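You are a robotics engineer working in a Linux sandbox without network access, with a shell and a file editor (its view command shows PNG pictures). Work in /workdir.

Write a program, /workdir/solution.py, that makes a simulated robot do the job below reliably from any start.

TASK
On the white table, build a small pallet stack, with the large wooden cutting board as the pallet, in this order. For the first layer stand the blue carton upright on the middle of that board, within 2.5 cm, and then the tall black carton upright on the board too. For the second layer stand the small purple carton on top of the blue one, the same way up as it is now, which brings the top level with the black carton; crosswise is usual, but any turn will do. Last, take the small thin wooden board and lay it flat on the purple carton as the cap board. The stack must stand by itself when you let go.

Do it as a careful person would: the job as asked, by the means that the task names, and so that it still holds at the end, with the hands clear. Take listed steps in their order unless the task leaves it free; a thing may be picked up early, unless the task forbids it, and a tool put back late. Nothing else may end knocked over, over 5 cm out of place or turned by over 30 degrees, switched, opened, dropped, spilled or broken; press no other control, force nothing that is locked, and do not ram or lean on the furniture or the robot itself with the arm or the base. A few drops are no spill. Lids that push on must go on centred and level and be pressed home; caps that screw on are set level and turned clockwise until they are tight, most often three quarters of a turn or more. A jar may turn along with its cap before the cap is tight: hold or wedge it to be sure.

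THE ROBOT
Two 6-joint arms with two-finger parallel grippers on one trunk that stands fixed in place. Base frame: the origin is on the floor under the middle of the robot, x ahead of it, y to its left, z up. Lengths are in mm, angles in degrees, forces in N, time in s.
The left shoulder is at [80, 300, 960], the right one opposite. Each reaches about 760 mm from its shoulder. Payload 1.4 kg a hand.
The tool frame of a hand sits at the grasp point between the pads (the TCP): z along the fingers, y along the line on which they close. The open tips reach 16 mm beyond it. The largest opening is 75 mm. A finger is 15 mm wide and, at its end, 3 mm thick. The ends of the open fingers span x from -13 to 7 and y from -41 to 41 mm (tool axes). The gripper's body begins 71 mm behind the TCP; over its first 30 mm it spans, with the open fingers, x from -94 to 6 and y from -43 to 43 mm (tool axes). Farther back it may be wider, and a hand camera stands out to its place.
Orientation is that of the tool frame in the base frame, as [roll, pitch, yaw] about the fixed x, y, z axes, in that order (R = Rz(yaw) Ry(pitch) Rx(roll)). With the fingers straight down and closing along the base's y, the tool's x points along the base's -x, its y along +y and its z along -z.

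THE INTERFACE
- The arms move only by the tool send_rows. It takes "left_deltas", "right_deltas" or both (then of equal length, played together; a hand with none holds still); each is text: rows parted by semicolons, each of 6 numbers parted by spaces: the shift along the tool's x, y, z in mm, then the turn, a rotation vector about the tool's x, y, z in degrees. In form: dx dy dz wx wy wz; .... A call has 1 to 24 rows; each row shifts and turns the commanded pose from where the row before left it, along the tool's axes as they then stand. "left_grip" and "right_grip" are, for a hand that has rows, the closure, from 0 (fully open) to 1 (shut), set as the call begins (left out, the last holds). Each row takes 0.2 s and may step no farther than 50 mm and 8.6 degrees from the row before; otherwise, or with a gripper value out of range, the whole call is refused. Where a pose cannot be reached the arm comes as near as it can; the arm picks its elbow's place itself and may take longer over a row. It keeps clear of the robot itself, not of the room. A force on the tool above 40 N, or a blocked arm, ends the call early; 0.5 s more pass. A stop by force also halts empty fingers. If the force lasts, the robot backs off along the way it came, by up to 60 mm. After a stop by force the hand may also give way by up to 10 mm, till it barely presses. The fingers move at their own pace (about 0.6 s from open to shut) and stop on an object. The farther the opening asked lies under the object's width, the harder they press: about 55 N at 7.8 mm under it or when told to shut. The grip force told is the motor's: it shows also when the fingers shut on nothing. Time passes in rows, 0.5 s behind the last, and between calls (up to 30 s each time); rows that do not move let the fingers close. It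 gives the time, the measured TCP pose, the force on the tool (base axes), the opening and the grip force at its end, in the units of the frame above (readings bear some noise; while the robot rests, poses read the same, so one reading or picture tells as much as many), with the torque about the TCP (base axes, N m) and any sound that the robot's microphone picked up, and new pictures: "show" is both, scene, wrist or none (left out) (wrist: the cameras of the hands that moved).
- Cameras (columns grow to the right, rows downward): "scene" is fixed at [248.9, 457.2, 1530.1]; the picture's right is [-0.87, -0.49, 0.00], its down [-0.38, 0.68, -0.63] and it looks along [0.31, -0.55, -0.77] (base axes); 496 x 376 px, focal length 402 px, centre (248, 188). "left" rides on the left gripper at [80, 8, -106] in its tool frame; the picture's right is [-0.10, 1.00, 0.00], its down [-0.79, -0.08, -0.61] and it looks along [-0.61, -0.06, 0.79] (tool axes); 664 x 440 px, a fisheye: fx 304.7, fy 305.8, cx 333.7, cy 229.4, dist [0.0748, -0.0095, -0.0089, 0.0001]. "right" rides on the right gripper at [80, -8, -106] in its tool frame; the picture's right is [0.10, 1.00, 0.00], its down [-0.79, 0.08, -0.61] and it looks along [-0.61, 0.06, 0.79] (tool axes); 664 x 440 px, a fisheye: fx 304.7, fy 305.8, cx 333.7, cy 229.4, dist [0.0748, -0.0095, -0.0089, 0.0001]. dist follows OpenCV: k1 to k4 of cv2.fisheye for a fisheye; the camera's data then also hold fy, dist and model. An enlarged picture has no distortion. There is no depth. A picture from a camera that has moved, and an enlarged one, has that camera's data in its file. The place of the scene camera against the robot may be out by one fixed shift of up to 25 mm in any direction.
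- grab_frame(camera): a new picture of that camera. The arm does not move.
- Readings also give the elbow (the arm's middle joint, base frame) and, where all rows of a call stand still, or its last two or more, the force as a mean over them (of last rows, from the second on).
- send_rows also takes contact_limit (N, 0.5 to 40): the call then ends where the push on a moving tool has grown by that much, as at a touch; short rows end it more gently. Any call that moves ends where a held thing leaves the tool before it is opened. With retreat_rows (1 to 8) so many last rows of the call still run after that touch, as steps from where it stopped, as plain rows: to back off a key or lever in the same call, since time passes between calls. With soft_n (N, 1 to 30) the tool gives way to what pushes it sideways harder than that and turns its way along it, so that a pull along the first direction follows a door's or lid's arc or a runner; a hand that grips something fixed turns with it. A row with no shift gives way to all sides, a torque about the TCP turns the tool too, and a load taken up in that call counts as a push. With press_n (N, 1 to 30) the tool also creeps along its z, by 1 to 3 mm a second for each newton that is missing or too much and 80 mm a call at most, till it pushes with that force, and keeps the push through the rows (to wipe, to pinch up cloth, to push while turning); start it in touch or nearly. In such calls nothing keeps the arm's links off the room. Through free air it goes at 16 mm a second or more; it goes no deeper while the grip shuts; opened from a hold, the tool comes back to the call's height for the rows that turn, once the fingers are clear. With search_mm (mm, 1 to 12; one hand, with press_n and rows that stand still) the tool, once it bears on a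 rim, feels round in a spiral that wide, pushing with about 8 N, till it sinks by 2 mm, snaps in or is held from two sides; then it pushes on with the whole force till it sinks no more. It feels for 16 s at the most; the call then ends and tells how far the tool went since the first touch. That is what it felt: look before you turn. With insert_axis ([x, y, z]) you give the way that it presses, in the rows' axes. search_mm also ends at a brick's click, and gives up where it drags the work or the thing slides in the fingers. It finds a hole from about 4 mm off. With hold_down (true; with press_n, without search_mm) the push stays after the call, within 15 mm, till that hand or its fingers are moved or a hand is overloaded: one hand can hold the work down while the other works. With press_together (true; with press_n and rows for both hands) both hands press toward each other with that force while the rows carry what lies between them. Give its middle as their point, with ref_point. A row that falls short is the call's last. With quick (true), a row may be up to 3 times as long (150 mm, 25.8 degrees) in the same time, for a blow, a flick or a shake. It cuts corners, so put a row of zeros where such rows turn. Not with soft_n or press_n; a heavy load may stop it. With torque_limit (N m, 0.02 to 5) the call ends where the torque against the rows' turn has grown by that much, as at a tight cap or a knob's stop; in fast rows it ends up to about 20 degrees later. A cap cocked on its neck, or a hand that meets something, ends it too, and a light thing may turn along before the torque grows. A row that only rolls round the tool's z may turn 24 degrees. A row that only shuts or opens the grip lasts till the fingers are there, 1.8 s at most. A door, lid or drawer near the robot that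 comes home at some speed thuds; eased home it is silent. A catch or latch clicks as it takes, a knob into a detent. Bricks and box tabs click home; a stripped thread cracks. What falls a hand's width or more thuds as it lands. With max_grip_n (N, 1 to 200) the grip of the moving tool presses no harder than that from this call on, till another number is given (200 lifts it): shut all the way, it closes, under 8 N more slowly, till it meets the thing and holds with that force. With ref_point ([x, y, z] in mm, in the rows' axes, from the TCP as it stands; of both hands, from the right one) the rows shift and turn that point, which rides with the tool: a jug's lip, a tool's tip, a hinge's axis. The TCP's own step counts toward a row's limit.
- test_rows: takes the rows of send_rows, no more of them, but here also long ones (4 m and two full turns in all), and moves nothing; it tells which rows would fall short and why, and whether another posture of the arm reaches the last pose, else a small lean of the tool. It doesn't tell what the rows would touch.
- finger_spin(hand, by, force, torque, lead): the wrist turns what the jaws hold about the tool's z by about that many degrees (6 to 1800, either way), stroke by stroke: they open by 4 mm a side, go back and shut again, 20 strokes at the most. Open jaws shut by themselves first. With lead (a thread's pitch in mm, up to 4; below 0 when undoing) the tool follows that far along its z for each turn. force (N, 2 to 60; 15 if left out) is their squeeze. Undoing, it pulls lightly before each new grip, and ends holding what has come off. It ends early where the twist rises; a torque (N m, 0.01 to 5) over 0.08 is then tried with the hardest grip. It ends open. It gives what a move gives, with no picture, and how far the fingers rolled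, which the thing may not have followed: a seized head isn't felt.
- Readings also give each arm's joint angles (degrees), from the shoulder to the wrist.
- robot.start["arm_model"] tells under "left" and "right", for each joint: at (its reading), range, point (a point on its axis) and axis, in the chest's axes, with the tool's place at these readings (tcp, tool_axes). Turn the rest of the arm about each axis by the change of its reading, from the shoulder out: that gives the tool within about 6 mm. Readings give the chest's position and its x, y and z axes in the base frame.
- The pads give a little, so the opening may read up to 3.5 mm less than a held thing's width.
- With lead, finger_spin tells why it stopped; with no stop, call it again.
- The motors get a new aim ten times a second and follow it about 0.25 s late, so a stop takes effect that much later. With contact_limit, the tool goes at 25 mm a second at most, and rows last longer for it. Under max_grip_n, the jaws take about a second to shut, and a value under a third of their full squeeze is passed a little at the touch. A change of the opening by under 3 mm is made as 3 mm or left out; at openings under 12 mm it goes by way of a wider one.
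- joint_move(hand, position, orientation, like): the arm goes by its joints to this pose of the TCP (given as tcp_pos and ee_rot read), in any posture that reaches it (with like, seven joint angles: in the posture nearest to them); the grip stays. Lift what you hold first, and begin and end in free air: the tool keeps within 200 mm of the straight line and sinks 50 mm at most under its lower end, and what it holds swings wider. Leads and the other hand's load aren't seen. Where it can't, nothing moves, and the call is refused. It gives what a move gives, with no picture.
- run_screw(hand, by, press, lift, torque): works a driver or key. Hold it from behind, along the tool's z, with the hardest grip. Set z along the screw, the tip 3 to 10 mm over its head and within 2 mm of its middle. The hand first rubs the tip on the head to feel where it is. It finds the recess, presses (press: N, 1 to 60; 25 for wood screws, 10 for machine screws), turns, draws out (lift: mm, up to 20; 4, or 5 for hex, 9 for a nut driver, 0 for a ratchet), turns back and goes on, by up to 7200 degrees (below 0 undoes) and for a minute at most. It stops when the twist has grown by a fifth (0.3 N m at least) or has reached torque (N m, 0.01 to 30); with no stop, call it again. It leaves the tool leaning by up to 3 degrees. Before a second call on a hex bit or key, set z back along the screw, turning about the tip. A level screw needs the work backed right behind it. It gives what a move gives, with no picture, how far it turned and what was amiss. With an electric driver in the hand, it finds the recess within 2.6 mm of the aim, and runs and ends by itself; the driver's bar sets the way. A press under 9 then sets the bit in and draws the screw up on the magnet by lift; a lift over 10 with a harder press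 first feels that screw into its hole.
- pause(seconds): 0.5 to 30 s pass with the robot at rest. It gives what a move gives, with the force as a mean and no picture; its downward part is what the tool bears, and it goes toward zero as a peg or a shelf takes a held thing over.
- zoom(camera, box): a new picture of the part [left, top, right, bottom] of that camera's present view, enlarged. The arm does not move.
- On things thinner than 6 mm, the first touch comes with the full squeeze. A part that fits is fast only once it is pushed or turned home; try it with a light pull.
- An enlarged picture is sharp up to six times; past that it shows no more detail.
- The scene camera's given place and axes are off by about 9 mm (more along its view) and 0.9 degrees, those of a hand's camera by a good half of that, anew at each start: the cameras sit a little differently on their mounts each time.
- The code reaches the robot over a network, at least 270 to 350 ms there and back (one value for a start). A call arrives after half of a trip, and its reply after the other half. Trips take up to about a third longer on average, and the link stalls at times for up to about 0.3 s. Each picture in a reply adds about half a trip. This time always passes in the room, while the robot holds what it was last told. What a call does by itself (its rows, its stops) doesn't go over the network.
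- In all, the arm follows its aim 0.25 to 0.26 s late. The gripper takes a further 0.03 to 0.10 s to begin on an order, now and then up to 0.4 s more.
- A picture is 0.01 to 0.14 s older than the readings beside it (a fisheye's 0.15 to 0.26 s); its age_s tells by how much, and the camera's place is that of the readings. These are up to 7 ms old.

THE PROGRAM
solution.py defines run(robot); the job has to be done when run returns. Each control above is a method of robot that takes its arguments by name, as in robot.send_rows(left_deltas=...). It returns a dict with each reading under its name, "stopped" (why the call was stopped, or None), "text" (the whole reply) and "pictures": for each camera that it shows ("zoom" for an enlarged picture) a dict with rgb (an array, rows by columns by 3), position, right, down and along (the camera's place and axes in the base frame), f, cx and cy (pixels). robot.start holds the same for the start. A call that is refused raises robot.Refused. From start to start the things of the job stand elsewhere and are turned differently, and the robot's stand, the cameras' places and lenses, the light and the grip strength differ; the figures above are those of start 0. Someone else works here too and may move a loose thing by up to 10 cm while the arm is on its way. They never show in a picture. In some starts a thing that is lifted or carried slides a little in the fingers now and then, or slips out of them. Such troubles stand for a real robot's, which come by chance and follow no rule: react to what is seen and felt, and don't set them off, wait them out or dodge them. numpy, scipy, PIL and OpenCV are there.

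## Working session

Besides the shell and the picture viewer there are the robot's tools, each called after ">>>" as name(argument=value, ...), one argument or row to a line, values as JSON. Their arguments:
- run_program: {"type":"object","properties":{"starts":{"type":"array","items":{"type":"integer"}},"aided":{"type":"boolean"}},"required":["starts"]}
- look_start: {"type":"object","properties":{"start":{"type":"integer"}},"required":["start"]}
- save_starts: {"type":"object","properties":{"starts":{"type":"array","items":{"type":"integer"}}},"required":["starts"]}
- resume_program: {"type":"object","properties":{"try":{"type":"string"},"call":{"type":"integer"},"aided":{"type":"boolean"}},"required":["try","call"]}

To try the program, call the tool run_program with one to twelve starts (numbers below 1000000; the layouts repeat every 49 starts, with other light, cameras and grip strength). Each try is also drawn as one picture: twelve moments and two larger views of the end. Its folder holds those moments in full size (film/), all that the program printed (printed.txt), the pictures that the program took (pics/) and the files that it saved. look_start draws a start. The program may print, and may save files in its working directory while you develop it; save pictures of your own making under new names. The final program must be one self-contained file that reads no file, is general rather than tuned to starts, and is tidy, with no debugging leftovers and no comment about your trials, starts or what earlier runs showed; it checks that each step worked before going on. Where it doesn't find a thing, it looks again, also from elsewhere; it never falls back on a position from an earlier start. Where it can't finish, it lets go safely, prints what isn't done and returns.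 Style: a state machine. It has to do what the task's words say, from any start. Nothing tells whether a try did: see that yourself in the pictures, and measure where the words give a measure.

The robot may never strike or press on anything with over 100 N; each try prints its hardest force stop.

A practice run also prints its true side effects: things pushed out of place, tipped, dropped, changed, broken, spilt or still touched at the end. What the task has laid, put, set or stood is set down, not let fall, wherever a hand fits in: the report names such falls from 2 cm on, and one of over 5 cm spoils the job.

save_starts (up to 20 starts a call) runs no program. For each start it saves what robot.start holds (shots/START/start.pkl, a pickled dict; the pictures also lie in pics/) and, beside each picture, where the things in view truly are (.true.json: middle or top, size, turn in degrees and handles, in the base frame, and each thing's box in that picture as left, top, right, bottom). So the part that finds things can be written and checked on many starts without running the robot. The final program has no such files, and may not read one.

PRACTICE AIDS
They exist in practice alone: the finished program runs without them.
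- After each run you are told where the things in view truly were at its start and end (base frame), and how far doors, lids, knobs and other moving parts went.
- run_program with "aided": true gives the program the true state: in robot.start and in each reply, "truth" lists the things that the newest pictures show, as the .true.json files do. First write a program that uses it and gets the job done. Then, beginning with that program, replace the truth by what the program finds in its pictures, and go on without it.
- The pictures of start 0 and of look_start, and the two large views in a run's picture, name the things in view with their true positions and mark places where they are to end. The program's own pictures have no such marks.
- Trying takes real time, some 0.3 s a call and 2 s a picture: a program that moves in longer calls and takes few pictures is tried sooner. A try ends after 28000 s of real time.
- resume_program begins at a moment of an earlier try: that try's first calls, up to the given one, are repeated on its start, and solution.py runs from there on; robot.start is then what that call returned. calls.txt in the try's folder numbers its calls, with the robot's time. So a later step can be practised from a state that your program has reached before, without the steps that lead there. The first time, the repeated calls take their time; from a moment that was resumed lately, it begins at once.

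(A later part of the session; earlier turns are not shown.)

```bash
cd /workdir; cat dev/p5_plan.py
```

```text
from p4_arm import *  #DEV
from scipy.sparse.csgraph import dijkstra


# ---------------------------------------------------------------- keeping clear

STEPS = ("blue", "black", "purple", "cap")
SUPPORT = {"blue": "pallet", "black": "pallet", "purple": "blue", "cap": "purple"}
BEARERS = {"pallet": ("table",), "tin": ("table",), "blue": ("table", "pallet"), "black": ("table", "pallet"),
           "purple": ("table", "pallet", "blue"), "cap": ("tin", "purple", "table", "pallet")}
OPENING = {"blue": 72.0, "black": FULL_OPENING, "purple": 58.0, "cap": 52.0}
HOVER = 20.0                    # how high a thing is held over what it leaves or is to stand on
DETOUR_COST = {"blue": 2, "black": 2, "purple": 2, "cap": 5}
SKINS = {name: SHAPES[name].skin() for name in STEPS}


def fixed_box(xs, ys, zs):
    low, high = np.transpose([xs, ys, zs])
    return block(*(high - low)), pose(p=(low + high) / 2)


STAND = [fixed_box((-150, 155), (-460, 460), (500, 875)), fixed_box((-100, 60), (-60, 60), (800, 1800))]
BESIDE_TABLE = [fixed_box((270, 900), (-1500, 1500), (-700, 1500)),         # the wall behind it
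                fixed_box((-250, 250), (-350, 350), (-700, -20)),           # its own body
                fixed_box((-400, 270), (-500, 1200), (-700, -50)),          # all that lies well under its top
                fixed_box((-270, 270), (-1200, -490), (-700, 145)),         # the rack to its right
                fixed_box((-270, 270), (-1200, -600), (-700, 700))]         # what stands on that rack
UNSEEN = [fixed_box((300, 1200), (-480, 400), (500, 965)), fixed_box((300, 1200), (-1000, 0), (500, 905))]


def watch_pose(side):
    """Where an idle hand waits: out of the way, with the table in view."""
    return pose(tool_axes(-33 * SIDES[side], 38), (300, 480 * SIDES[side], 1020))


def body_balls(arm, q, opening):
    """The arm and its hand at the joint readings q (..., 6), as balls."""
    T, points = arm.place(q)
    (hand, hand_radii), (links, link_radii) = hand_balls(opening), arm_balls(points)
    return np.concatenate([carry(T, hand), links], -2), np.r_[hand_radii, link_radii]


def gap(solids, centres, radii=0):
    """The least distance from each set of balls (..., k, 3) to the solids."""
    flat = np.ascontiguousarray(centres.reshape(-1, 3).T, np.float32)
    least = np.full(flat.shape[1], 500, np.float32)
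    for solid, T in solids:
        A = inverse(T).astype(np.float32)
        least = np.minimum(least, solid.distance(*(A[:3, :3] @ flat + A[:3, 3:])))
    return (least.reshape(centres.shape[:-1]) - radii).min(-1)


class Room:
    """What one arm has to keep clear of: the things at these places, the furniture, and the other arm."""

    def __init__(self, arm, idle, places):
        self.arm, self.places = arm, places
        self.solids = {name: (SHAPES[name], T) for name, T in places.items()}
        self.furniture = STAND + ([(s, places["table"] @ T) for s, T in BESIDE_TABLE] if places else UNSEEN)
        centres, radii = body_balls(idle, idle.joints(watch_pose(idle.side)), FULL_OPENING)
        self.furniture.append(fixed_box(*np.transpose([(centres - radii[:, None]).min(0), (centres + radii[:, None]).max(0)])))

    def without(self, *names):
        return [s for name, s in self.solids.items() if name not in names] + self.furniture

    def arm_gap(self, q, opening, ignore=None):
        return np.concatenate([np.zeros(0)] + [gap(self.without(ignore), *body_balls(self.arm, q[i:i + 100], opening))
                                               for i in range(0, len(q), 100)])

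    def load_gap(self, name, poses):
        """The room round a carried thing. It may pass lower over the table and the pallet."""
        skin = carry(poses, SKINS[name])
        return np.minimum(gap(self.without(name, "table", "pallet"), skin), 1.25 * gap([self.solids["table"], self.solids["pallet"]], skin))


# ---------------------------------------------------------------- routes

class Course:
    """The ways of an empty hand. Its states are joint readings."""

    WEIGHTS = np.array([9.0, 9.0, 7.0, 4.0, 3.5, 2.5])         # mm of travel for a unit of state

    def __init__(self, room):
        self.room, self.arm = room, room.arm

    def joints(self, states):
        return states

    def gaps(self, states, q):
        return self.room.arm_gap(q, self.arm.opening)

    def toll(self, states):
        return np.ones(len(states))

    def room_at(self, states):
        """The clearance in each state; far below zero where the arm can't take it."""
        q = self.joints(states)
        ok = joint_room(q) > -0.5
        room = np.full(len(states), -999.0)
        if ok.any():
            room[ok] = self.gaps(states[ok], q[ok])
        return room

    def between(self, a, b):
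        return np.linspace(a, b, int(np.linalg.norm((b - a) * self.WEIGHTS) / 12) + 2)

    def escape(self, state, rng):
        """States that lead from this one up into the open."""
        chain = [state]
        for _ in range(12):
            tries = chain[-1] + 32 * unit(rng.normal(size=(50, 6))) / self.WEIGHTS
            height = np.nan_to_num(skeleton(self.arm.side, self.joints(tries))[0][:, 2, 3])
            chain.append(tries[(np.minimum(self.room_at(tries), 40) + 0.2 * height).argmax()])
        return np.array(chain)

    def route(self, start, goals):
        """Waypoints from the start to one of the goals, with as much room as can be had; None if there are none."""
        ends = np.r_[[start], goals]
        room = self.room_at(ends)
        rng = np.random.default_rng(0)
        outward = inward = None
        for margin in (35, 24, 14, 9):
            def passable(states):
                distance = np.linalg.norm((states[:, None] - ends) * self.WEIGHTS, axis=2)
                return self.room_at(states) >= np.minimum(margin, (np.maximum(room, -30) - 2 + margin / 250 * distance).min(1))

            def sound(a, b):
                states = self.between(a, b)
                return np.abs(np.diff(self.joints(states), axis=0)).max() < 14 and passable(states[1:]).all()

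            for goal in ends[1:]:
                if sound(start, goal):
                    return [start, goal]
            if outward is None:
                outward, inward = self.escape(start, rng), np.concatenate([self.escape(goal, rng) for goal in goals])
            t = rng.uniform(-0.3, 1.3, (700, 1)).clip(0, 1)
            samples = (1 - t) * rng.choice(outward, 700) + t * rng.choice(inward, 700)
            samples += rng.normal(size=samples.shape) * rng.choice([8, 25, 60], (700, 1)) / self.WEIGHTS
            samples = np.r_[outward[1:], inward[1:], samples]
            found = self.cheapest(np.r_[ends, samples[passable(samples)][:230]], len(ends), sound)
            if found is not None:
                return found
        return None

    def cheapest(self, nodes, ends, sound):
        """The cheapest chain of sound links from node 0 to one of the other ends. Links are tested as they come up."""
        toll = self.toll(nodes)
        length = np.linalg.norm((nodes[:, None] - nodes) * self.WEIGHTS, axis=2)
        cost = (length + length ** 2 / 1500) * (toll[:, None] + toll) / 2 + 60
        tested = set()
        for _ in range(400):
            total, previous = dijkstra(cost, indices=0, return_predecessors=True)
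            chain = [1 + int(total[1:ends].argmin())]
            if np.isinf(total[chain[0]]):
                break
            while chain[0]:
                chain.insert(0, int(previous[chain[0]]))
            links = [link for link in zip(chain, chain[1:]) if link not in tested]
            tested.update(links)
            broken = [(a, b) for a, b in links if not sound(nodes[a], nodes[b])]
            for a, b in broken:
                cost[a, b] = cost[b, a] = np.inf
            if not broken:
                return list(nodes[chain])
        return None


class LoadedCourse(Course):
    """The ways of a hand that carries a thing, upright and low. Its states are the thing's place, yaw and lean."""

    WEIGHTS = np.array([1.0, 1.0, 1.0, 2.5, 20.0, 20.0])

    def __init__(self, room, name, grasp):
        super().__init__(room)
        self.name, self.grasp = name, grasp

    @staticmethod
    def poses(states):
        return pose(turn(2, states[:, 3]) @ turn(1, states[:, 4]) @ turn(0, states[:, 5]), states[:, :3])

    @staticmethod
    def state(T):
        return np.r_[T[:3, 3], Rotation.from_matrix(T[:3, :3]).as_euler("ZYX", degrees=True)]

    def joints(self, states):
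        return self.arm.joints(self.poses(states) @ self.grasp)

    def gaps(self, states, q):
        return np.minimum(self.room.arm_gap(q, self.arm.opening, self.name), self.room.load_gap(self.name, self.poses(states)))

    def toll(self, states):
        return 1 + (states[:, 2] - states[:, 2].min()) / 80 + np.hypot(states[:, 4], states[:, 5]) / 10

    def route_between(self, start, goal):
        """Waypoints from one pose of the thing to another, turning it either way round."""
        start, goal = self.state(start), self.state(goal)
        swing = (goal[3] - start[3] + 180) % 360 - 180
        swings = [swing] + ([swing - 360 * np.sign(swing)] if abs(swing) > 90 else [])
        return self.route(start, [np.r_[goal[:3], start[3] + s, goal[4:]] for s in swings])


# ---------------------------------------------------------------- grasps

def carton_grasps(name, depths, offsets):
    """Tool poses on a carton, across its narrow side, and what each costs. A deep hold near the middle is best."""
    heading, tilt, back, depth = grid((0, 180), range(-50, 81, 10), offsets, depths).T
    places = (turn(2, heading) @ np.c_[-back, 0 * back, SHAPES[name].half[2] - depth][..., None])[..., 0]
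    costs = ((tilt - 15) / 55) ** 2 + ((np.abs(back) - np.abs(back).min()) / 12) ** 2 + (max(depths) - depth) / 9
    return pose(tool_axes(heading, tilt), places), costs


def board_grasps(name, inset):
    """Level tool poses round a board's rim, with one finger above it and one below, and what each costs."""
    x, y = SHAPES[name].half[:2] - inset
    poses, costs = [], []
    for p in np.unique(mirrored([(x, 0, 0), (x, y / 2, 0), (x, y, 0), (0.7 * x, y, 0), (0, y, 0)]) + 0.0, axis=0):
        for heading in range(0, 360, 10):
            ahead, aside, _ = -p @ turn(2, heading)
            if ahead > 0.6 * abs(aside):
                poses += [pose(tool_axes(heading, 90, roll), p) for roll in (90, -90)]
                costs += 2 * [(ahead / 90) ** 2 + (aside / 35) ** 2]
    return np.array(poses), np.array(costs)


def body_gap(name, poses):
    """How far all of the hand but its fingers stays from a thing, for tool poses in the thing's frame."""
    centres, radii = hand_balls(OPENING[name])
    return gap([(SHAPES[name], np.eye(4))], carry(poses, centres[radii > 0]), radii[radii > 0])


def roomy(name, poses, costs):
    ok = body_gap(name, poses) > 7
    return poses[ok], costs[ok]


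GRASPS = {"blue": roomy("blue", *carton_grasps("blue", (26, 42), (0, 10, 20))),
          "black": roomy("black", *carton_grasps("black", (42, 54), (0, 15))),
          "purple": roomy("purple", *carton_grasps("purple", (18, 29), (-20, -10, 0, 10, 20))),
          "cap": roomy("cap", *board_grasps("cap", 22))}
END_GRASPS = {"purple": roomy("purple", *carton_grasps("purple", (10, 18, 29), (-42, 42)))}      # these can drag, not lift


def entries(name, grasps):
    """For each grasp, the ways for the open hand to come in, in the thing's frame: the tool's pose there (g, w), the
    shift from there to where the fingers are clear (g, w), and the costs. On a board the tool may dip a little."""
    slant, dip = grid((0, -55, 45), (0, 5, 10) if name == "cap" else (0,)).T
    R = grasps[:, None, :3, :3]
    inner = grasps[:, None] @ pose(turn(0, dip * np.sign(grasps[:, 2, 1])[:, None]))
    ways = R @ np.c_[np.sin(np.radians(slant)), 0 * slant, -np.cos(np.radians(slant))][..., None]
    lengths = np.arange(20.0, 131, 10)
    slid = pose(R[:, :, None], grasps[:, None, None, :3, 3] + ways[:, :, None, :, 0] * lengths[:, None])
    blade = finger_points(0, 1)
    clear = gap([(SHAPES[name], np.eye(4))], carry(slid, blade[blade[:, 1] == 0])) > 14
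    clear &= np.logical_and.accumulate(body_gap(name, slid) > np.minimum(body_gap(name, grasps) - 1, 4)[:, None, None], 2)
    costs = np.where(clear.any(2), 0.3 * (slant != 0) + (dip / 5) ** 2 / 2 + lengths[clear.argmax(2)] / 100, np.inf)
    return inner, ways[..., 0] * lengths[clear.argmax(2)][..., None], costs


def shortfall(value, least, ample, scale):
    """A cost that begins under an ample value and is infinite under the least."""
    return np.where(value < least, np.inf, (np.maximum(ample - value, 0) / scale) ** 2)


def berths(room, name, poses, grasps, hover=HOVER):
    """The cheapest way in to each grasp of a thing at each pose: its cost, and the tool's inner and outer pose."""
    inner, way, cost = entries(name, grasps)
    stages = np.stack([shifted(inner, f * way) for f in (0, 1, 0.5)], 2)
    T = poses[None, :, None, None] @ stages[:, None]
    T = np.concatenate([T, shifted(T[:, :, :, :1], hover * UP)], 3)
    q = room.arm.joints(T)
    cost = cost[:, None] + shortfall(joint_room(q).min(3), 2, 12, 6)
    for stage in range(4):
        live = np.isfinite(cost)
        cost[live] += 0.35 * shortfall(room.arm_gap(q[live][:, stage], OPENING[name], name), 5, 28, 8)
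    best = np.take_along_axis(T, cost.argmin(2)[:, :, None, None, None, None], 2)[:, :, 0]
    return cost.min(2), best[:, :, 0], best[:, :, 1]


# ---------------------------------------------------------------- places

def standing(name, support, T, x, y, yaw):
    """Poses of a thing upright on a support at pose T, at these places and turns in the support's axes."""
    level = pose(turn(2, yaw_of(T)), T[:3, 3])
    return level @ pose(turn(2, yaw), np.stack(np.broadcast_arrays(x, y, SHAPES[support].half[2] + SHAPES[name].half[2]), -1))


def top_of(name, T):
    return carry(T, SHAPES[name].corners)[:, 2].max()


def bearer_of(name, T, places):
    """The thing on which one at pose T rests: the highest under its middle."""
    under = [n for n in BEARERS[name] if n in places and top_of(n, places[n]) < T[2, 3] + 3
             and (np.abs(carry(inverse(places[n]), T[None, :3, 3])[0, :2]) < SHAPES[n].half[:2]).all()]
    return max(under, key=lambda n: top_of(n, places[n]), default="table")


def topmost(name, places):
    """The uppermost of the things that rest on this one, or else itself."""
    loads = [n for n in STEPS if bearer_of(n, places[n], places) == name]
    return topmost(loads[0], places) if loads else name


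def resting(name, inner, grasp, bearer, T):
    """The inner tool pose, raised so far that the thing in its grasp just rests on its bearer at pose T."""
    corners = carry(grasp @ inverse(inner) @ T, SHAPES[bearer].corners)
    return shifted(inner, (corners[:, 2].max() + SHAPES[name].half[2]) * UP) if name == "cap" else inner


def footprint(name, yaw):
    """Half the extent in x and y of a thing that is turned by yaw."""
    return np.abs(turn(2, yaw)[..., :2, :2]) @ SHAPES[name].half[:2]


def within(support, T, name, poses, margin):
    """Whether a thing at these poses is so far inside the rim of a support at pose T."""
    corners = carry(inverse(T) @ poses, SHAPES[name].corners)
    return (np.abs(corners[..., :2]) < SHAPES[support].half[:2] - margin).all((-1, -2))


def stack_spots(name, places):
    """The poses in which a thing may join the stack, and what each costs."""
    support = SUPPORT[name]
    if name == "black":
        u, v, yaw = grid((-1, -0.6, 0, 0.6, 1), (-1, 0, 1), range(0, 360, 15)).T
        x, y = (np.c_[u, v] * (SHAPES[support].half[:2] - 15 - footprint(name, yaw))).T
        poses = standing(name, support, places[support], x, y, yaw)
        to_left = (poses[:, 1, 3] - places[support][1, 3]) / 100
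        return poses, shortfall(np.hypot(x, y), 60, 110, 25) + 0.6 * (yaw % 90 > 0) + 0.5 * (1 - to_left)
    offsets = [(0, 0)] + ([(12, 0), (-12, 0), (0, 12), (0, -12)] if name == "blue" else [])
    x, y, yaw = np.array([(*offset, a) for offset in offsets for a in range(0, 360, 10 if name == "cap" else 15)], float).T
    return standing(name, support, places[support], x, y, yaw), np.hypot(x, y) / 3 + 0.4 * (yaw % 90 > 0)


def waiting_spots(name, places):
    """Poses in which a thing may wait, and what each costs: a carton on the table, the first also on the pallet,
    and the cap board elsewhere on its tin."""
    if name == "cap":
        bearing, yaw = grid(range(0, 360, 45), range(0, 360, 15)).T
        spots = [standing(name, "tin", places["tin"], *(22 * turn(2, bearing)[:, :2, 0].T), yaw)]
    else:
        spots = []
        for support in ("table", "pallet") if name == STEPS[0] else ("table",):
            x, y = SHAPES[support].half[:2] - np.hypot(*SHAPES[name].half[:2]) - 8
            spread = grid(np.linspace(-x, x, int(x / 22) + 1), np.linspace(-y, y, int(y / 22) + 2), range(0, 360, 30))
            poses = standing(name, support, places[support], *spread.T)
            spots.append(poses[(support == "pallet") | (gap([(SHAPES["pallet"], places["pallet"])], carry(poses, SKINS[name])) > 12)])
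    poses = np.concatenate(spots)
    return poses, np.linalg.norm(poses[:, :3, 3] - places[name][:3, 3], axis=1) / 200


def crowding(name, poses, places):
    """The cost of other things being near a thing at each of these poses; what lies under it doesn't count."""
    under = (name, "table", "pallet", SUPPORT[name]) + (("tin",) if name == "cap" else ())
    room = gap([(SHAPES[n], T) for n, T in places.items() if n not in under], carry(poses, SKINS[name]))
    return shortfall(room, 5, 16, 5) if name == "cap" else shortfall(room, 12, 30, 10)


class Move:
    """One thing taken by one arm in one grasp to one pose, on the stack or aside."""

    def __init__(self, cost, side, name, grasp, target, serves, hover):
        self.cost, self.side, self.name, self.grasp, self.target = cost, side, name, grasp, target
        self.serves = serves            # for a move aside, the thing for which it makes way
        self.hover = hover              # 0 where the thing is dragged


class Planner:
    """Chooses arms, grasps and places."""

    def __init__(self, arms):
        self.arms = arms

    def room(self, side, places):
        return Room(self.arms[side], self.arms[other(side)], places)

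    def berth(self, move, T, places):
        """The cost, the inner and the outer tool pose for a move's grasp of its thing at pose T."""
        return [x[0, 0] for x in berths(self.room(move.side, places), move.name, T[None], move.grasp[None], move.hover)]

    def picks(self, side, name, places, hover=HOVER):
        """The best grasps of a thing where it stands, and their costs."""
        grasps, costs = (GRASPS if hover else END_GRASPS)[name]
        costs = costs + berths(self.room(side, places), name, places[name][None], grasps, hover)[0][:, 0]
        best = np.argsort(costs)[:min(32, np.isfinite(costs).sum())]
        return grasps[best], costs[best]

    def moves(self, name, places, poses, costs, held=None, serves=None, hover=HOVER):
        """The ways to bring a thing to these poses, cheapest first. held is (side, grasp) once it is in a hand."""
        costs = costs + crowding(name, poses, places)
        poses, costs = poses[np.isfinite(costs)], costs[np.isfinite(costs)]
        found = []
        for side in [held[0]] if held else SIDES:
            grasps, picks = (held[1][None], np.zeros(1)) if held else self.picks(side, name, places, hover)
            if len(grasps) and len(poses):
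                total = picks[:, None] + costs + berths(self.room(side, places), name, poses, grasps, hover)[0]
                found += [Move(total[g, p], side, name, grasps[g], poses[p], serves, hover) for p, g in enumerate(total.argmin(0))
                          if np.isfinite(total[g, p])]
        return sorted(found, key=lambda move: move.cost)

    def stackings(self, name, places, held=None):
        return self.moves(name, places, *stack_spots(name, places), held)

    def outlook(self, steps, places):
        """What these steps would cost, each done in its cheapest way; one that has no way counts much."""
        total = 0.0
        for name in steps:
            moves = self.stackings(name, places)
            total += moves[0].cost if moves else 60
            places = {**places, name: moves[0].target if moves else stack_spots(name, places)[0][0]}
        return total

    def ranked(self, moves, steps, places, count):
        """The cheapest few moves that differ in their targets, in the order of their cost with the steps that follow."""
        few = []
        for move in moves:
            alike = [apart(move.target, m.target) for m in few if m.side == move.side]
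            if len(few) < count and not any(d < 45 and (a < 25 or move.name == "black") for d, a in alike):
                few.append(move)
        for move in few:
            move.cost += self.outlook(steps, {**places, move.name: move.target})
        return sorted(few, key=lambda move: move.cost)

    def direct(self, name, places, held=None):
        """The best moves of a thing onto the stack."""
        later = STEPS[STEPS.index(name) + 1:] if name != STEPS[0] else ()
        return self.ranked(self.stackings(name, places, held), later, places, 6)

    def options(self, name, places, detoured):
        """The moves toward stacking a thing, best first. Where the direct way is tight, making room may come first."""
        first = STEPS.index(name)
        if detoured or self.outlook([name], places) < 8:
            yield from self.direct(name, places)
        detours = self.drags(name, places) + [move for mover in STEPS[first:] for move in self.asides(mover, name, places)]
        usual = {n: self.outlook(STEPS[first:STEPS.index(n) + 1], places) for n in {move.name for move in detours}}
        detours.sort(key=lambda move: move.cost - usual[move.name] + DETOUR_COST[move.name])
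        yield from (move for move in detours if move.cost + DETOUR_COST[move.name] < usual[move.name])
        yield from self.direct(name, places)
        yield from detours

    def drags(self, name, places):
        """The best ways to slide a carton out of a tight place on the table."""
        if name not in END_GRASPS or bearer_of(name, places[name], places) != "table":
            return []
        twists = grid(*[np.arange(-90, 91, 30)] * 2, [0], [0], [0], (-30, 0, 30))
        ways = np.array([[nudged(places[name], share * twist) for share in np.linspace(0, 1, 6)] for twist in twists])
        room = gap([(SHAPES[n], T) for n, T in places.items() if n not in (name, "table")], carry(ways, SKINS[name]))
        ok = (room >= np.minimum(room[:, :1] - 0.5, 10)).all(1) & within("table", places["table"], name, ways[:, -1], 8)
        poses = ways[ok, -1]
        costs = np.linalg.norm(twists[ok], axis=1) / 100 + self.onward(name, poses, places)
        moves = [move for move in self.moves(name, places, poses, costs, None, name, 0)[:40] if self.can_drag(move, places)]
        return [move for move in self.ranked(moves, [name], places, 5) if move.cost < 60]

    def can_drag(self, move, places):
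        room, start = self.room(move.side, places), places[move.name] @ move.grasp
        way = twist_between(start, move.target @ move.grasp)
        q = room.arm.joints(np.array([nudged(start, share * way) for share in np.linspace(0, 1, 8)]))
        return joint_room(q).min() > 1 and room.arm_gap(q, OPENING[move.name], move.name).min() > 5

    def refuges(self, name, places, held=None, origin=None):
        """The handiest moves of a thing to where it can wait, or back to its origin, whatever is to come of it."""
        poses, costs = waiting_spots(name, places)
        if origin is not None:
            poses, costs = np.r_[poses, [origin]], np.r_[costs, 0]
        best = np.argsort(costs)[:600]
        return self.ranked(self.moves(name, places, poses[best], costs[best], held, name), [], places, 6)

    def asides(self, mover, name, places, held=None):
        """The best moves aside, of the named thing itself or of one in its way, after which it can be stacked."""
        poses, costs = waiting_spots(mover, places)
        if mover != name:
            costs = costs + self.hindrance(mover, poses, name, places)
        if mover != "cap" or mover == name:
            live = np.isfinite(costs + crowding(mover, poses, places))
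            poses, costs = poses[live], costs[live] + self.onward(mover, poses[live], places)
        best = np.argsort(costs)[:min(300, np.isfinite(costs).sum())]
        moves = self.moves(mover, places, poses[best], costs[best], held, name) if len(best) else []
        return [move for move in self.ranked(moves, STEPS[STEPS.index(name):STEPS.index(mover) + 1], places, 5) if move.cost < 60]

    def hindrance(self, mover, spots, name, places):
        """What stacking the named thing would cost with another one at each of these spots."""
        rest = {n: T for n, T in places.items() if n != mover}
        best = np.full(len(spots), np.inf)
        for side in SIDES:
            grasps, picks = self.picks(side, name, rest)
            if len(grasps):
                room, (poses, costs) = self.room(side, rest), stack_spots(name, rest)
                picks = picks + (costs + berths(room, name, poses, grasps)[0]).min(1)
                _, inner, outer = berths(room, name, rest[name][None], grasps)
                for g in np.flatnonzero(np.isfinite(picks)):
                    centres, radii = body_balls(room.arm, room.arm.joints(np.r_[inner[g], outer[g]]), OPENING[name])
                    near = gap([(SHAPES[mover], np.eye(4))], carry(inverse(spots), centres.reshape(-1, 3)), np.tile(radii, 2))
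                    best = np.minimum(best, picks[g] + shortfall(near, 6, 45, 15))
        return best

    def onward(self, name, spots, places):
        """What it would cost to stack a thing from each of these spots."""
        poses, costs = stack_spots(name, places)
        costs = costs + crowding(name, poses, places)
        few = np.argsort(costs)[:60]
        grasps, own = GRASPS[name]
        grasps, own = grasps[own < 3.5], own[own < 3.5]
        best = np.full(len(spots), np.inf)
        for side in SIDES if len(spots) else ():
            room = self.room(side, places)
            ends = own + (costs[few] + berths(room, name, poses[few], grasps)[0]).min(1)
            for g in np.argsort(ends)[:min(40 if name == "cap" else 10, np.isfinite(ends).sum())]:
                best = np.minimum(best, ends[g] + berths(room, name, spots, grasps[g:g + 1])[0][0])
        return best
```

```bash
cd /workdir; cat dev/p6_scene.py
```

```text
from p5_plan import *  #DEV


# ---------------------------------------------------------------- where the things are

AT_REST = [1.5, 1.5, 0.2, 0.03, 0.03, 1.0]          # spreads of a frame's twist: shift, then turn
ROUGH = [15, 15, 0.2, 0.03, 0.03, 6]
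IN_HAND = [3, 1.2, 3, 1.5, 4, 1.5]
WORK_ZONE = grid((300, 930), (-480, 360), (760, 900))
TABLE_GUESS = pose(p=(*WORK_ZONE.mean(0)[:2], TABLE_TOP - SHAPES["table"].half[2]))


def enough(expected, found):
    return found > 0.42 * expected


def squared(name, T):
    """The nearest pose, in the tool frame, in which a thing lies flat and in the middle between the pads."""
    across = T[:3, 2 if name == "cap" else 1]
    T = nudged(T, np.r_[0, 0, 0, np.degrees(np.cross(across, [0, np.sign(across[1]), 0]))])
    return shifted(T, [0, -T[1, 3], 0])


def search_starts(views, name, floors, near, reach, fallen):
    """Poses from which to search for a thing: on these floors, within reach of a place, and where its colour shows."""
    rests = [np.eye(3)] + ([turn(0, 90), turn(1, 90)] if fallen and name in CARTONS else [])
    poses = []
    for floor, T in floors:
        counts = np.ceil(SHAPES[floor].half[:2] / 50 - 0.01) + 2 * (floor == "table")
        cells = carry(T, grid(*[100 * (np.arange(n) - (n - 1) / 2) for n in counts], [SHAPES[floor].half[2]]))
        for cell in cells[np.linalg.norm(cells[:, :2] - near[:2], axis=1) < reach + 70]:
            for R in rests:
                middle = cell + np.abs(R[2]) @ SHAPES[name].half * UP
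                if shows(views, name, middle, 50):
                    poses += [pose(turn(2, yaw) @ R, middle) for yaw in range(0, 1 if name == "tin" else 180, 15)]
    return poses


class Shot:
    """A hand camera's picture, and how the robot stood for it."""

    def __init__(self, arm, picture, arms):
        self.arm, self.picture, self.q = arm, picture, arm.q
        self.postures = [(a, a.q, a.opening) for a in arms.values()]
        self.hand = arm.expected_frame()
        self.view = View(picture, Frame(arm.mount, self.hand))


def hide_robot(view, postures, own=None):
    """Mark in a view where the arms and hands are."""
    solids, centres, radii = [], [], []
    for arm, q, opening in postures:
        T, points = arm.place(q)
        solids += [(solid, view.camera.parent.T if arm is own else T) for solid in hand_solids(opening)]
        (links, link_radii), (hand, hand_radii) = arm_balls(points), hand_balls(opening)
        if arm is not own:
            centres += [links, carry(T, hand[-8:])]
            radii += [link_radii, hand_radii[-8:]]
    return view.mask_robot(solids, (np.concatenate(centres), np.concatenate(radii)))


class Scene:
    """The things on the table and in the hand, as the cameras show them."""

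    def __init__(self, body):
        self.body, self.arms = body, body.arms
        self.held, self.holder = None, None
        self.fixed = None
        self.forget()

    def forget(self):
        self.things, self.lost, self.vague = {}, set(), set()

    def places(self):
        return {name: self.holder.hand() @ frame.T if name == self.held else frame.T for name, frame in self.things.items()}

    def take(self, name, arm, grasp):
        self.held, self.holder = name, arm
        self.things[name] = Frame(squared(name, inverse(grasp)))

    def grasp(self):
        return inverse(self.things[self.held].T)

    def release(self):
        if self.held:
            name, T = self.held, self.places()[self.held]
            self.held, self.holder = None, None
            self.put(name, T)

    def put(self, name, T):
        """Take a thing to rest near T, flat on its nearest face."""
        T = levelled(T, T[:3, 3])
        if name != "table":
            places = self.places()
            bearer = bearer_of(name, T, places)
            T[2, 3] = top_of(bearer, places[bearer]) + np.abs(T[2, :3]) @ SHAPES[name].half
        self.things[name] = Frame(T).expect(ROUGH)

    def shoot(self, *arms):
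        reply = self.body.send(**{arm.side + "_deltas": STILL for arm in arms}, show="wrist")
        return [Shot(arm, reply["pictures"][arm.side], self.arms) for arm in arms]

    def overview(self):
        """The fixed camera's view of the table, enlarged."""
        picture = self.body.robot.start["pictures"]["scene"]
        whole = View(picture, Frame(camera_pose(picture)))
        uv = whole.project(WORK_ZONE)
        box = np.r_[np.maximum(uv.min(0), 0), np.minimum(uv.max(0), whole.size)]
        picture = self.body.robot.zoom(camera="scene", box=[int(v) for v in box])["pictures"]["zoom"]
        view = View(picture, Frame(camera_pose(picture)).expect([12, 12, 12, 0.9, 0.9, 0.9]))
        self.fixed = self.fixed or (view.camera, view.tint())
        view.camera, tint = self.fixed
        return hide_robot(view.balance(tint), [(arm, arm.q, arm.opening) for arm in self.arms.values()])

    def find(self, views, name, near=np.zeros(2), reach=np.inf, fallen=False, bearers=None):
        """Search for a thing within reach of a place. True if it was found in a new pose."""
        floors = [(n, self.things[n].T) for n in bearers or BEARERS[name] if n in self.things and n != self.held]
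        T = search(views, name, self.things, search_starts(views, name, floors, near, reach, fallen))
        return T is not None and self.adopt(views, name, [T])

    def find_table(self, views):
        T = search(views, "table", self.things, list(shifted(TABLE_GUESS, grid(*[(-100, 0, 100)] * 2, [0]))))
        return T is not None and self.adopt(views, "table", [T])

    def find_cap(self, views):
        """The cap board hides the tin that bears it, so it is sought first, at the tin's height."""
        floor = shifted(self.things["table"].T, 2 * SHAPES["tin"].half[2] * UP)
        T = search(views, "cap", self.things, search_starts(views, "cap", [("table", floor)], np.zeros(2), np.inf, False))
        if T is not None:
            self.put("tin", T)
            self.adopt(views, "cap", [T])

    def adopt(self, views, name, poses):
        """Fit a thing from each of these poses, and keep the best if its edges agree clearly better than the known pose's."""
        known = self.things.get(name)
        best = (max(1.15 * self.rating(views, name), 0) + 3 if known else 3, known)
        if name == "black":
            poses = poses + [T @ pose(R) for T in poses for R in (turn(2, (90, -20, 20)) if T[2, 2] > 0.7 else [turn(0, 180)])]
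        for T in poses:
            self.put(name, T)
            fit(views, self.things, [self.things[name]], (9, 6, 4, 3), [name])
            if not self.doubtful(views, name, 0.33):
                best = max(best, (self.rating(views, name), self.things[name]), key=lambda option: option[0])
        self.things[name] = best[1]
        if best[1] is None:
            del self.things[name]
        return best[1] is not known

    def rating(self, views, name):
        expected, found = agreement(views, name, self.things)
        return found - 0.2 * expected

    def survey(self, overview, shots):
        """Find all things and the errors of the arms, from the fixed camera's view and from shots of the open hands."""
        for arm in self.arms.values():
            own = [shot for shot in shots if shot.arm is arm]
            arm.tint = np.median([shot.view.tint() for shot in own], 0)
            arm.mount = calibrate_mount([shot.view.balance(arm.tint) for shot in own], arm.side, arm.mount)
            for shot in own:
                shot.view.camera = Frame(arm.mount, shot.hand)
                hide_robot(shot.view, shot.postures, arm)
        self.things = {"table": Frame(TABLE_GUESS)}
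        for name in ("pallet", "blue", "black", "purple"):
            self.find([overview], name, bearers=["table"])
        self.find_cap([overview])
        on_table = {name: frame for name, frame in self.things.items() if name != "table"}
        if len(on_table) < 3:
            return False
        for shot in shots:
            realign(shot.view, on_table, shot.hand, 9)
            fit([shot.view], on_table, [shot.hand])
        self.find_table([overview] + [shot.view for shot in shots if self.aligned(shot.view)])
        views = [overview] + [shot.view for shot in shots]
        cameras = [overview.camera] + [shot.hand for shot in shots]
        fit(views, self.things, cameras + list(self.things.values()), (8, 5, 4))
        if "cap" not in self.things or not enough(*agreement(views, "cap", self.things)):
            self.find_cap(views[1::2])
        for name in BEARERS:
            if name not in self.things or not enough(*agreement(views, name, self.things)):
                self.find(views[1::2], name)
        if "black" in self.things:
            self.adopt(views, "black", [self.things["black"].T])
        for shot in shots:
            if not self.aligned(shot.view):
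                shot.hand.T = shot.hand.prior
                realign(shot.view, self.things, shot.hand, 9)
        information = fit(views, self.things, cameras + list(self.things.values()))
        good = [shot for shot in shots if self.aligned(shot.view)]
        self.lost = {name for name in BEARERS if name not in self.things}
        DEBUG("survey", self, shots, views)  #DEV
        if self.lost or self.doubtful(views, "table", 0.3) or any(sum(shot.arm is arm for shot in good) < 2 for arm in self.arms.values()):
            return False
        for shot in good:
            shot.arm.learn(shot.q, shot.hand, information[shot.hand])
        return True

    def aligned(self, view):
        return enough(*np.sum([agreement([view], name, self.things) for name in self.things if name != "table"], 0))

    def find_in_hand(self, views):
        """Search the slides and swings that a thing can make between the fingers, and keep what fits best."""
        frame, hand = self.things[self.held], self.things[self.held].parent.T
        known = squared(self.held, frame.T)
        shifts = grid(np.arange(-42, 43, 3.5), [0], np.arange(-42, 43, 3.5))
        found = []
        for angle in (0, -4, 4, -8, 8, -13, 13, -19, 19, -26, 26, -34, 34, -43, 43):
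            T = pose(turn(1, angle)) @ known
            scores = scan(views, self.held, self.things, hand @ T, shifts @ hand[:3, :3].T, 3)
            found.append((scores.max(), shifted(T, shifts[scores.argmax()])))
        ratings, poses = [], []
        for T in [known] + [T for _, T in sorted(found, key=lambda f: -f[0])[:3]]:
            fit(views, self.things, [frame.expect(IN_HAND, T)], (8, 5, 3), [self.held])
            ratings.append(self.rating(views, self.held) + (0 if poses else 2))
            poses.append(frame.T)
        frame.expect(IN_HAND, squared(self.held, poses[np.argmax(ratings)]))

    def doubtful(self, views, name, share):
        expected, found = agreement(views, name, self.things)
        return expected > 15 and found < share * expected

    def plain(self, views, name):
        expected, found = agreement(views, name, self.things)
        return expected > 15 and enough(expected, found)

    def absent(self, views, name):
        """Whether other colours show where a thing should be."""
        X = carry(self.things[name].world(), 0.6 * SHAPES[name].half * grid(*[(-1, 0, 1)] * 3))
        fits = []
        for view in views:
            uv = view.project(X)
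            uv = uv[view.clear(name, X, uv, self.things)]
            fits += list(np.maximum(pick(view.colours[COLOUR[name]], uv), pick(view.colours["dark"], uv)))
        return len(fits) > 8 and np.mean(fits) < 0.5

    def insist_on(self, name):
        """Count a thing as lost unless the last look has shown it clearly."""
        self.lost |= self.vague & {name}

    def look(self, thorough=False):
        """Bring all poses up to date from the three cameras. What doesn't show in its place is sought nearby, or all over."""
        shots = self.shoot(*self.arms.values())
        views = [hide_robot(shot.view.balance(shot.arm.tint), shot.postures, shot.arm) for shot in shots] + [self.overview()]
        for frame in self.things.values():
            frame.expect(AT_REST)
        if self.held:
            self.things[self.held].parent = next(shot.hand for shot in shots if shot.arm is self.holder)
            self.find_in_hand(views)
        loose = [name for name in self.things if name != "table"]

        def adjust():
            free = [shot.hand for shot in shots] + [self.things[name] for name in loose]
            for frame in free:
                frame.T = frame.prior
            return fit(views, self.things, free)

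        information = adjust()
        for name in loose:
            if name != self.held and (name in self.lost or self.doubtful(views, name, 0.55)):
                if self.find(views, name, self.things[name].T[:2, 3], np.inf if thorough else 130, fallen=True):
                    self.things[name].expect(AT_REST)
                    information = adjust()
        self.vague = {name for name in loose if self.doubtful(views, name, 0.33)}
        self.lost = {name for name in loose if name not in ("tin", self.held) and
                     (name in self.vague and self.absent(views, name) or name in self.lost and not self.plain(views, name))}
        for shot in shots:
            shot.arm.learn(shot.q, shot.hand, information[shot.hand])
        DEBUG("look", self, shots, views)  #DEV


DEBUG = lambda *a: None  #DEV
```

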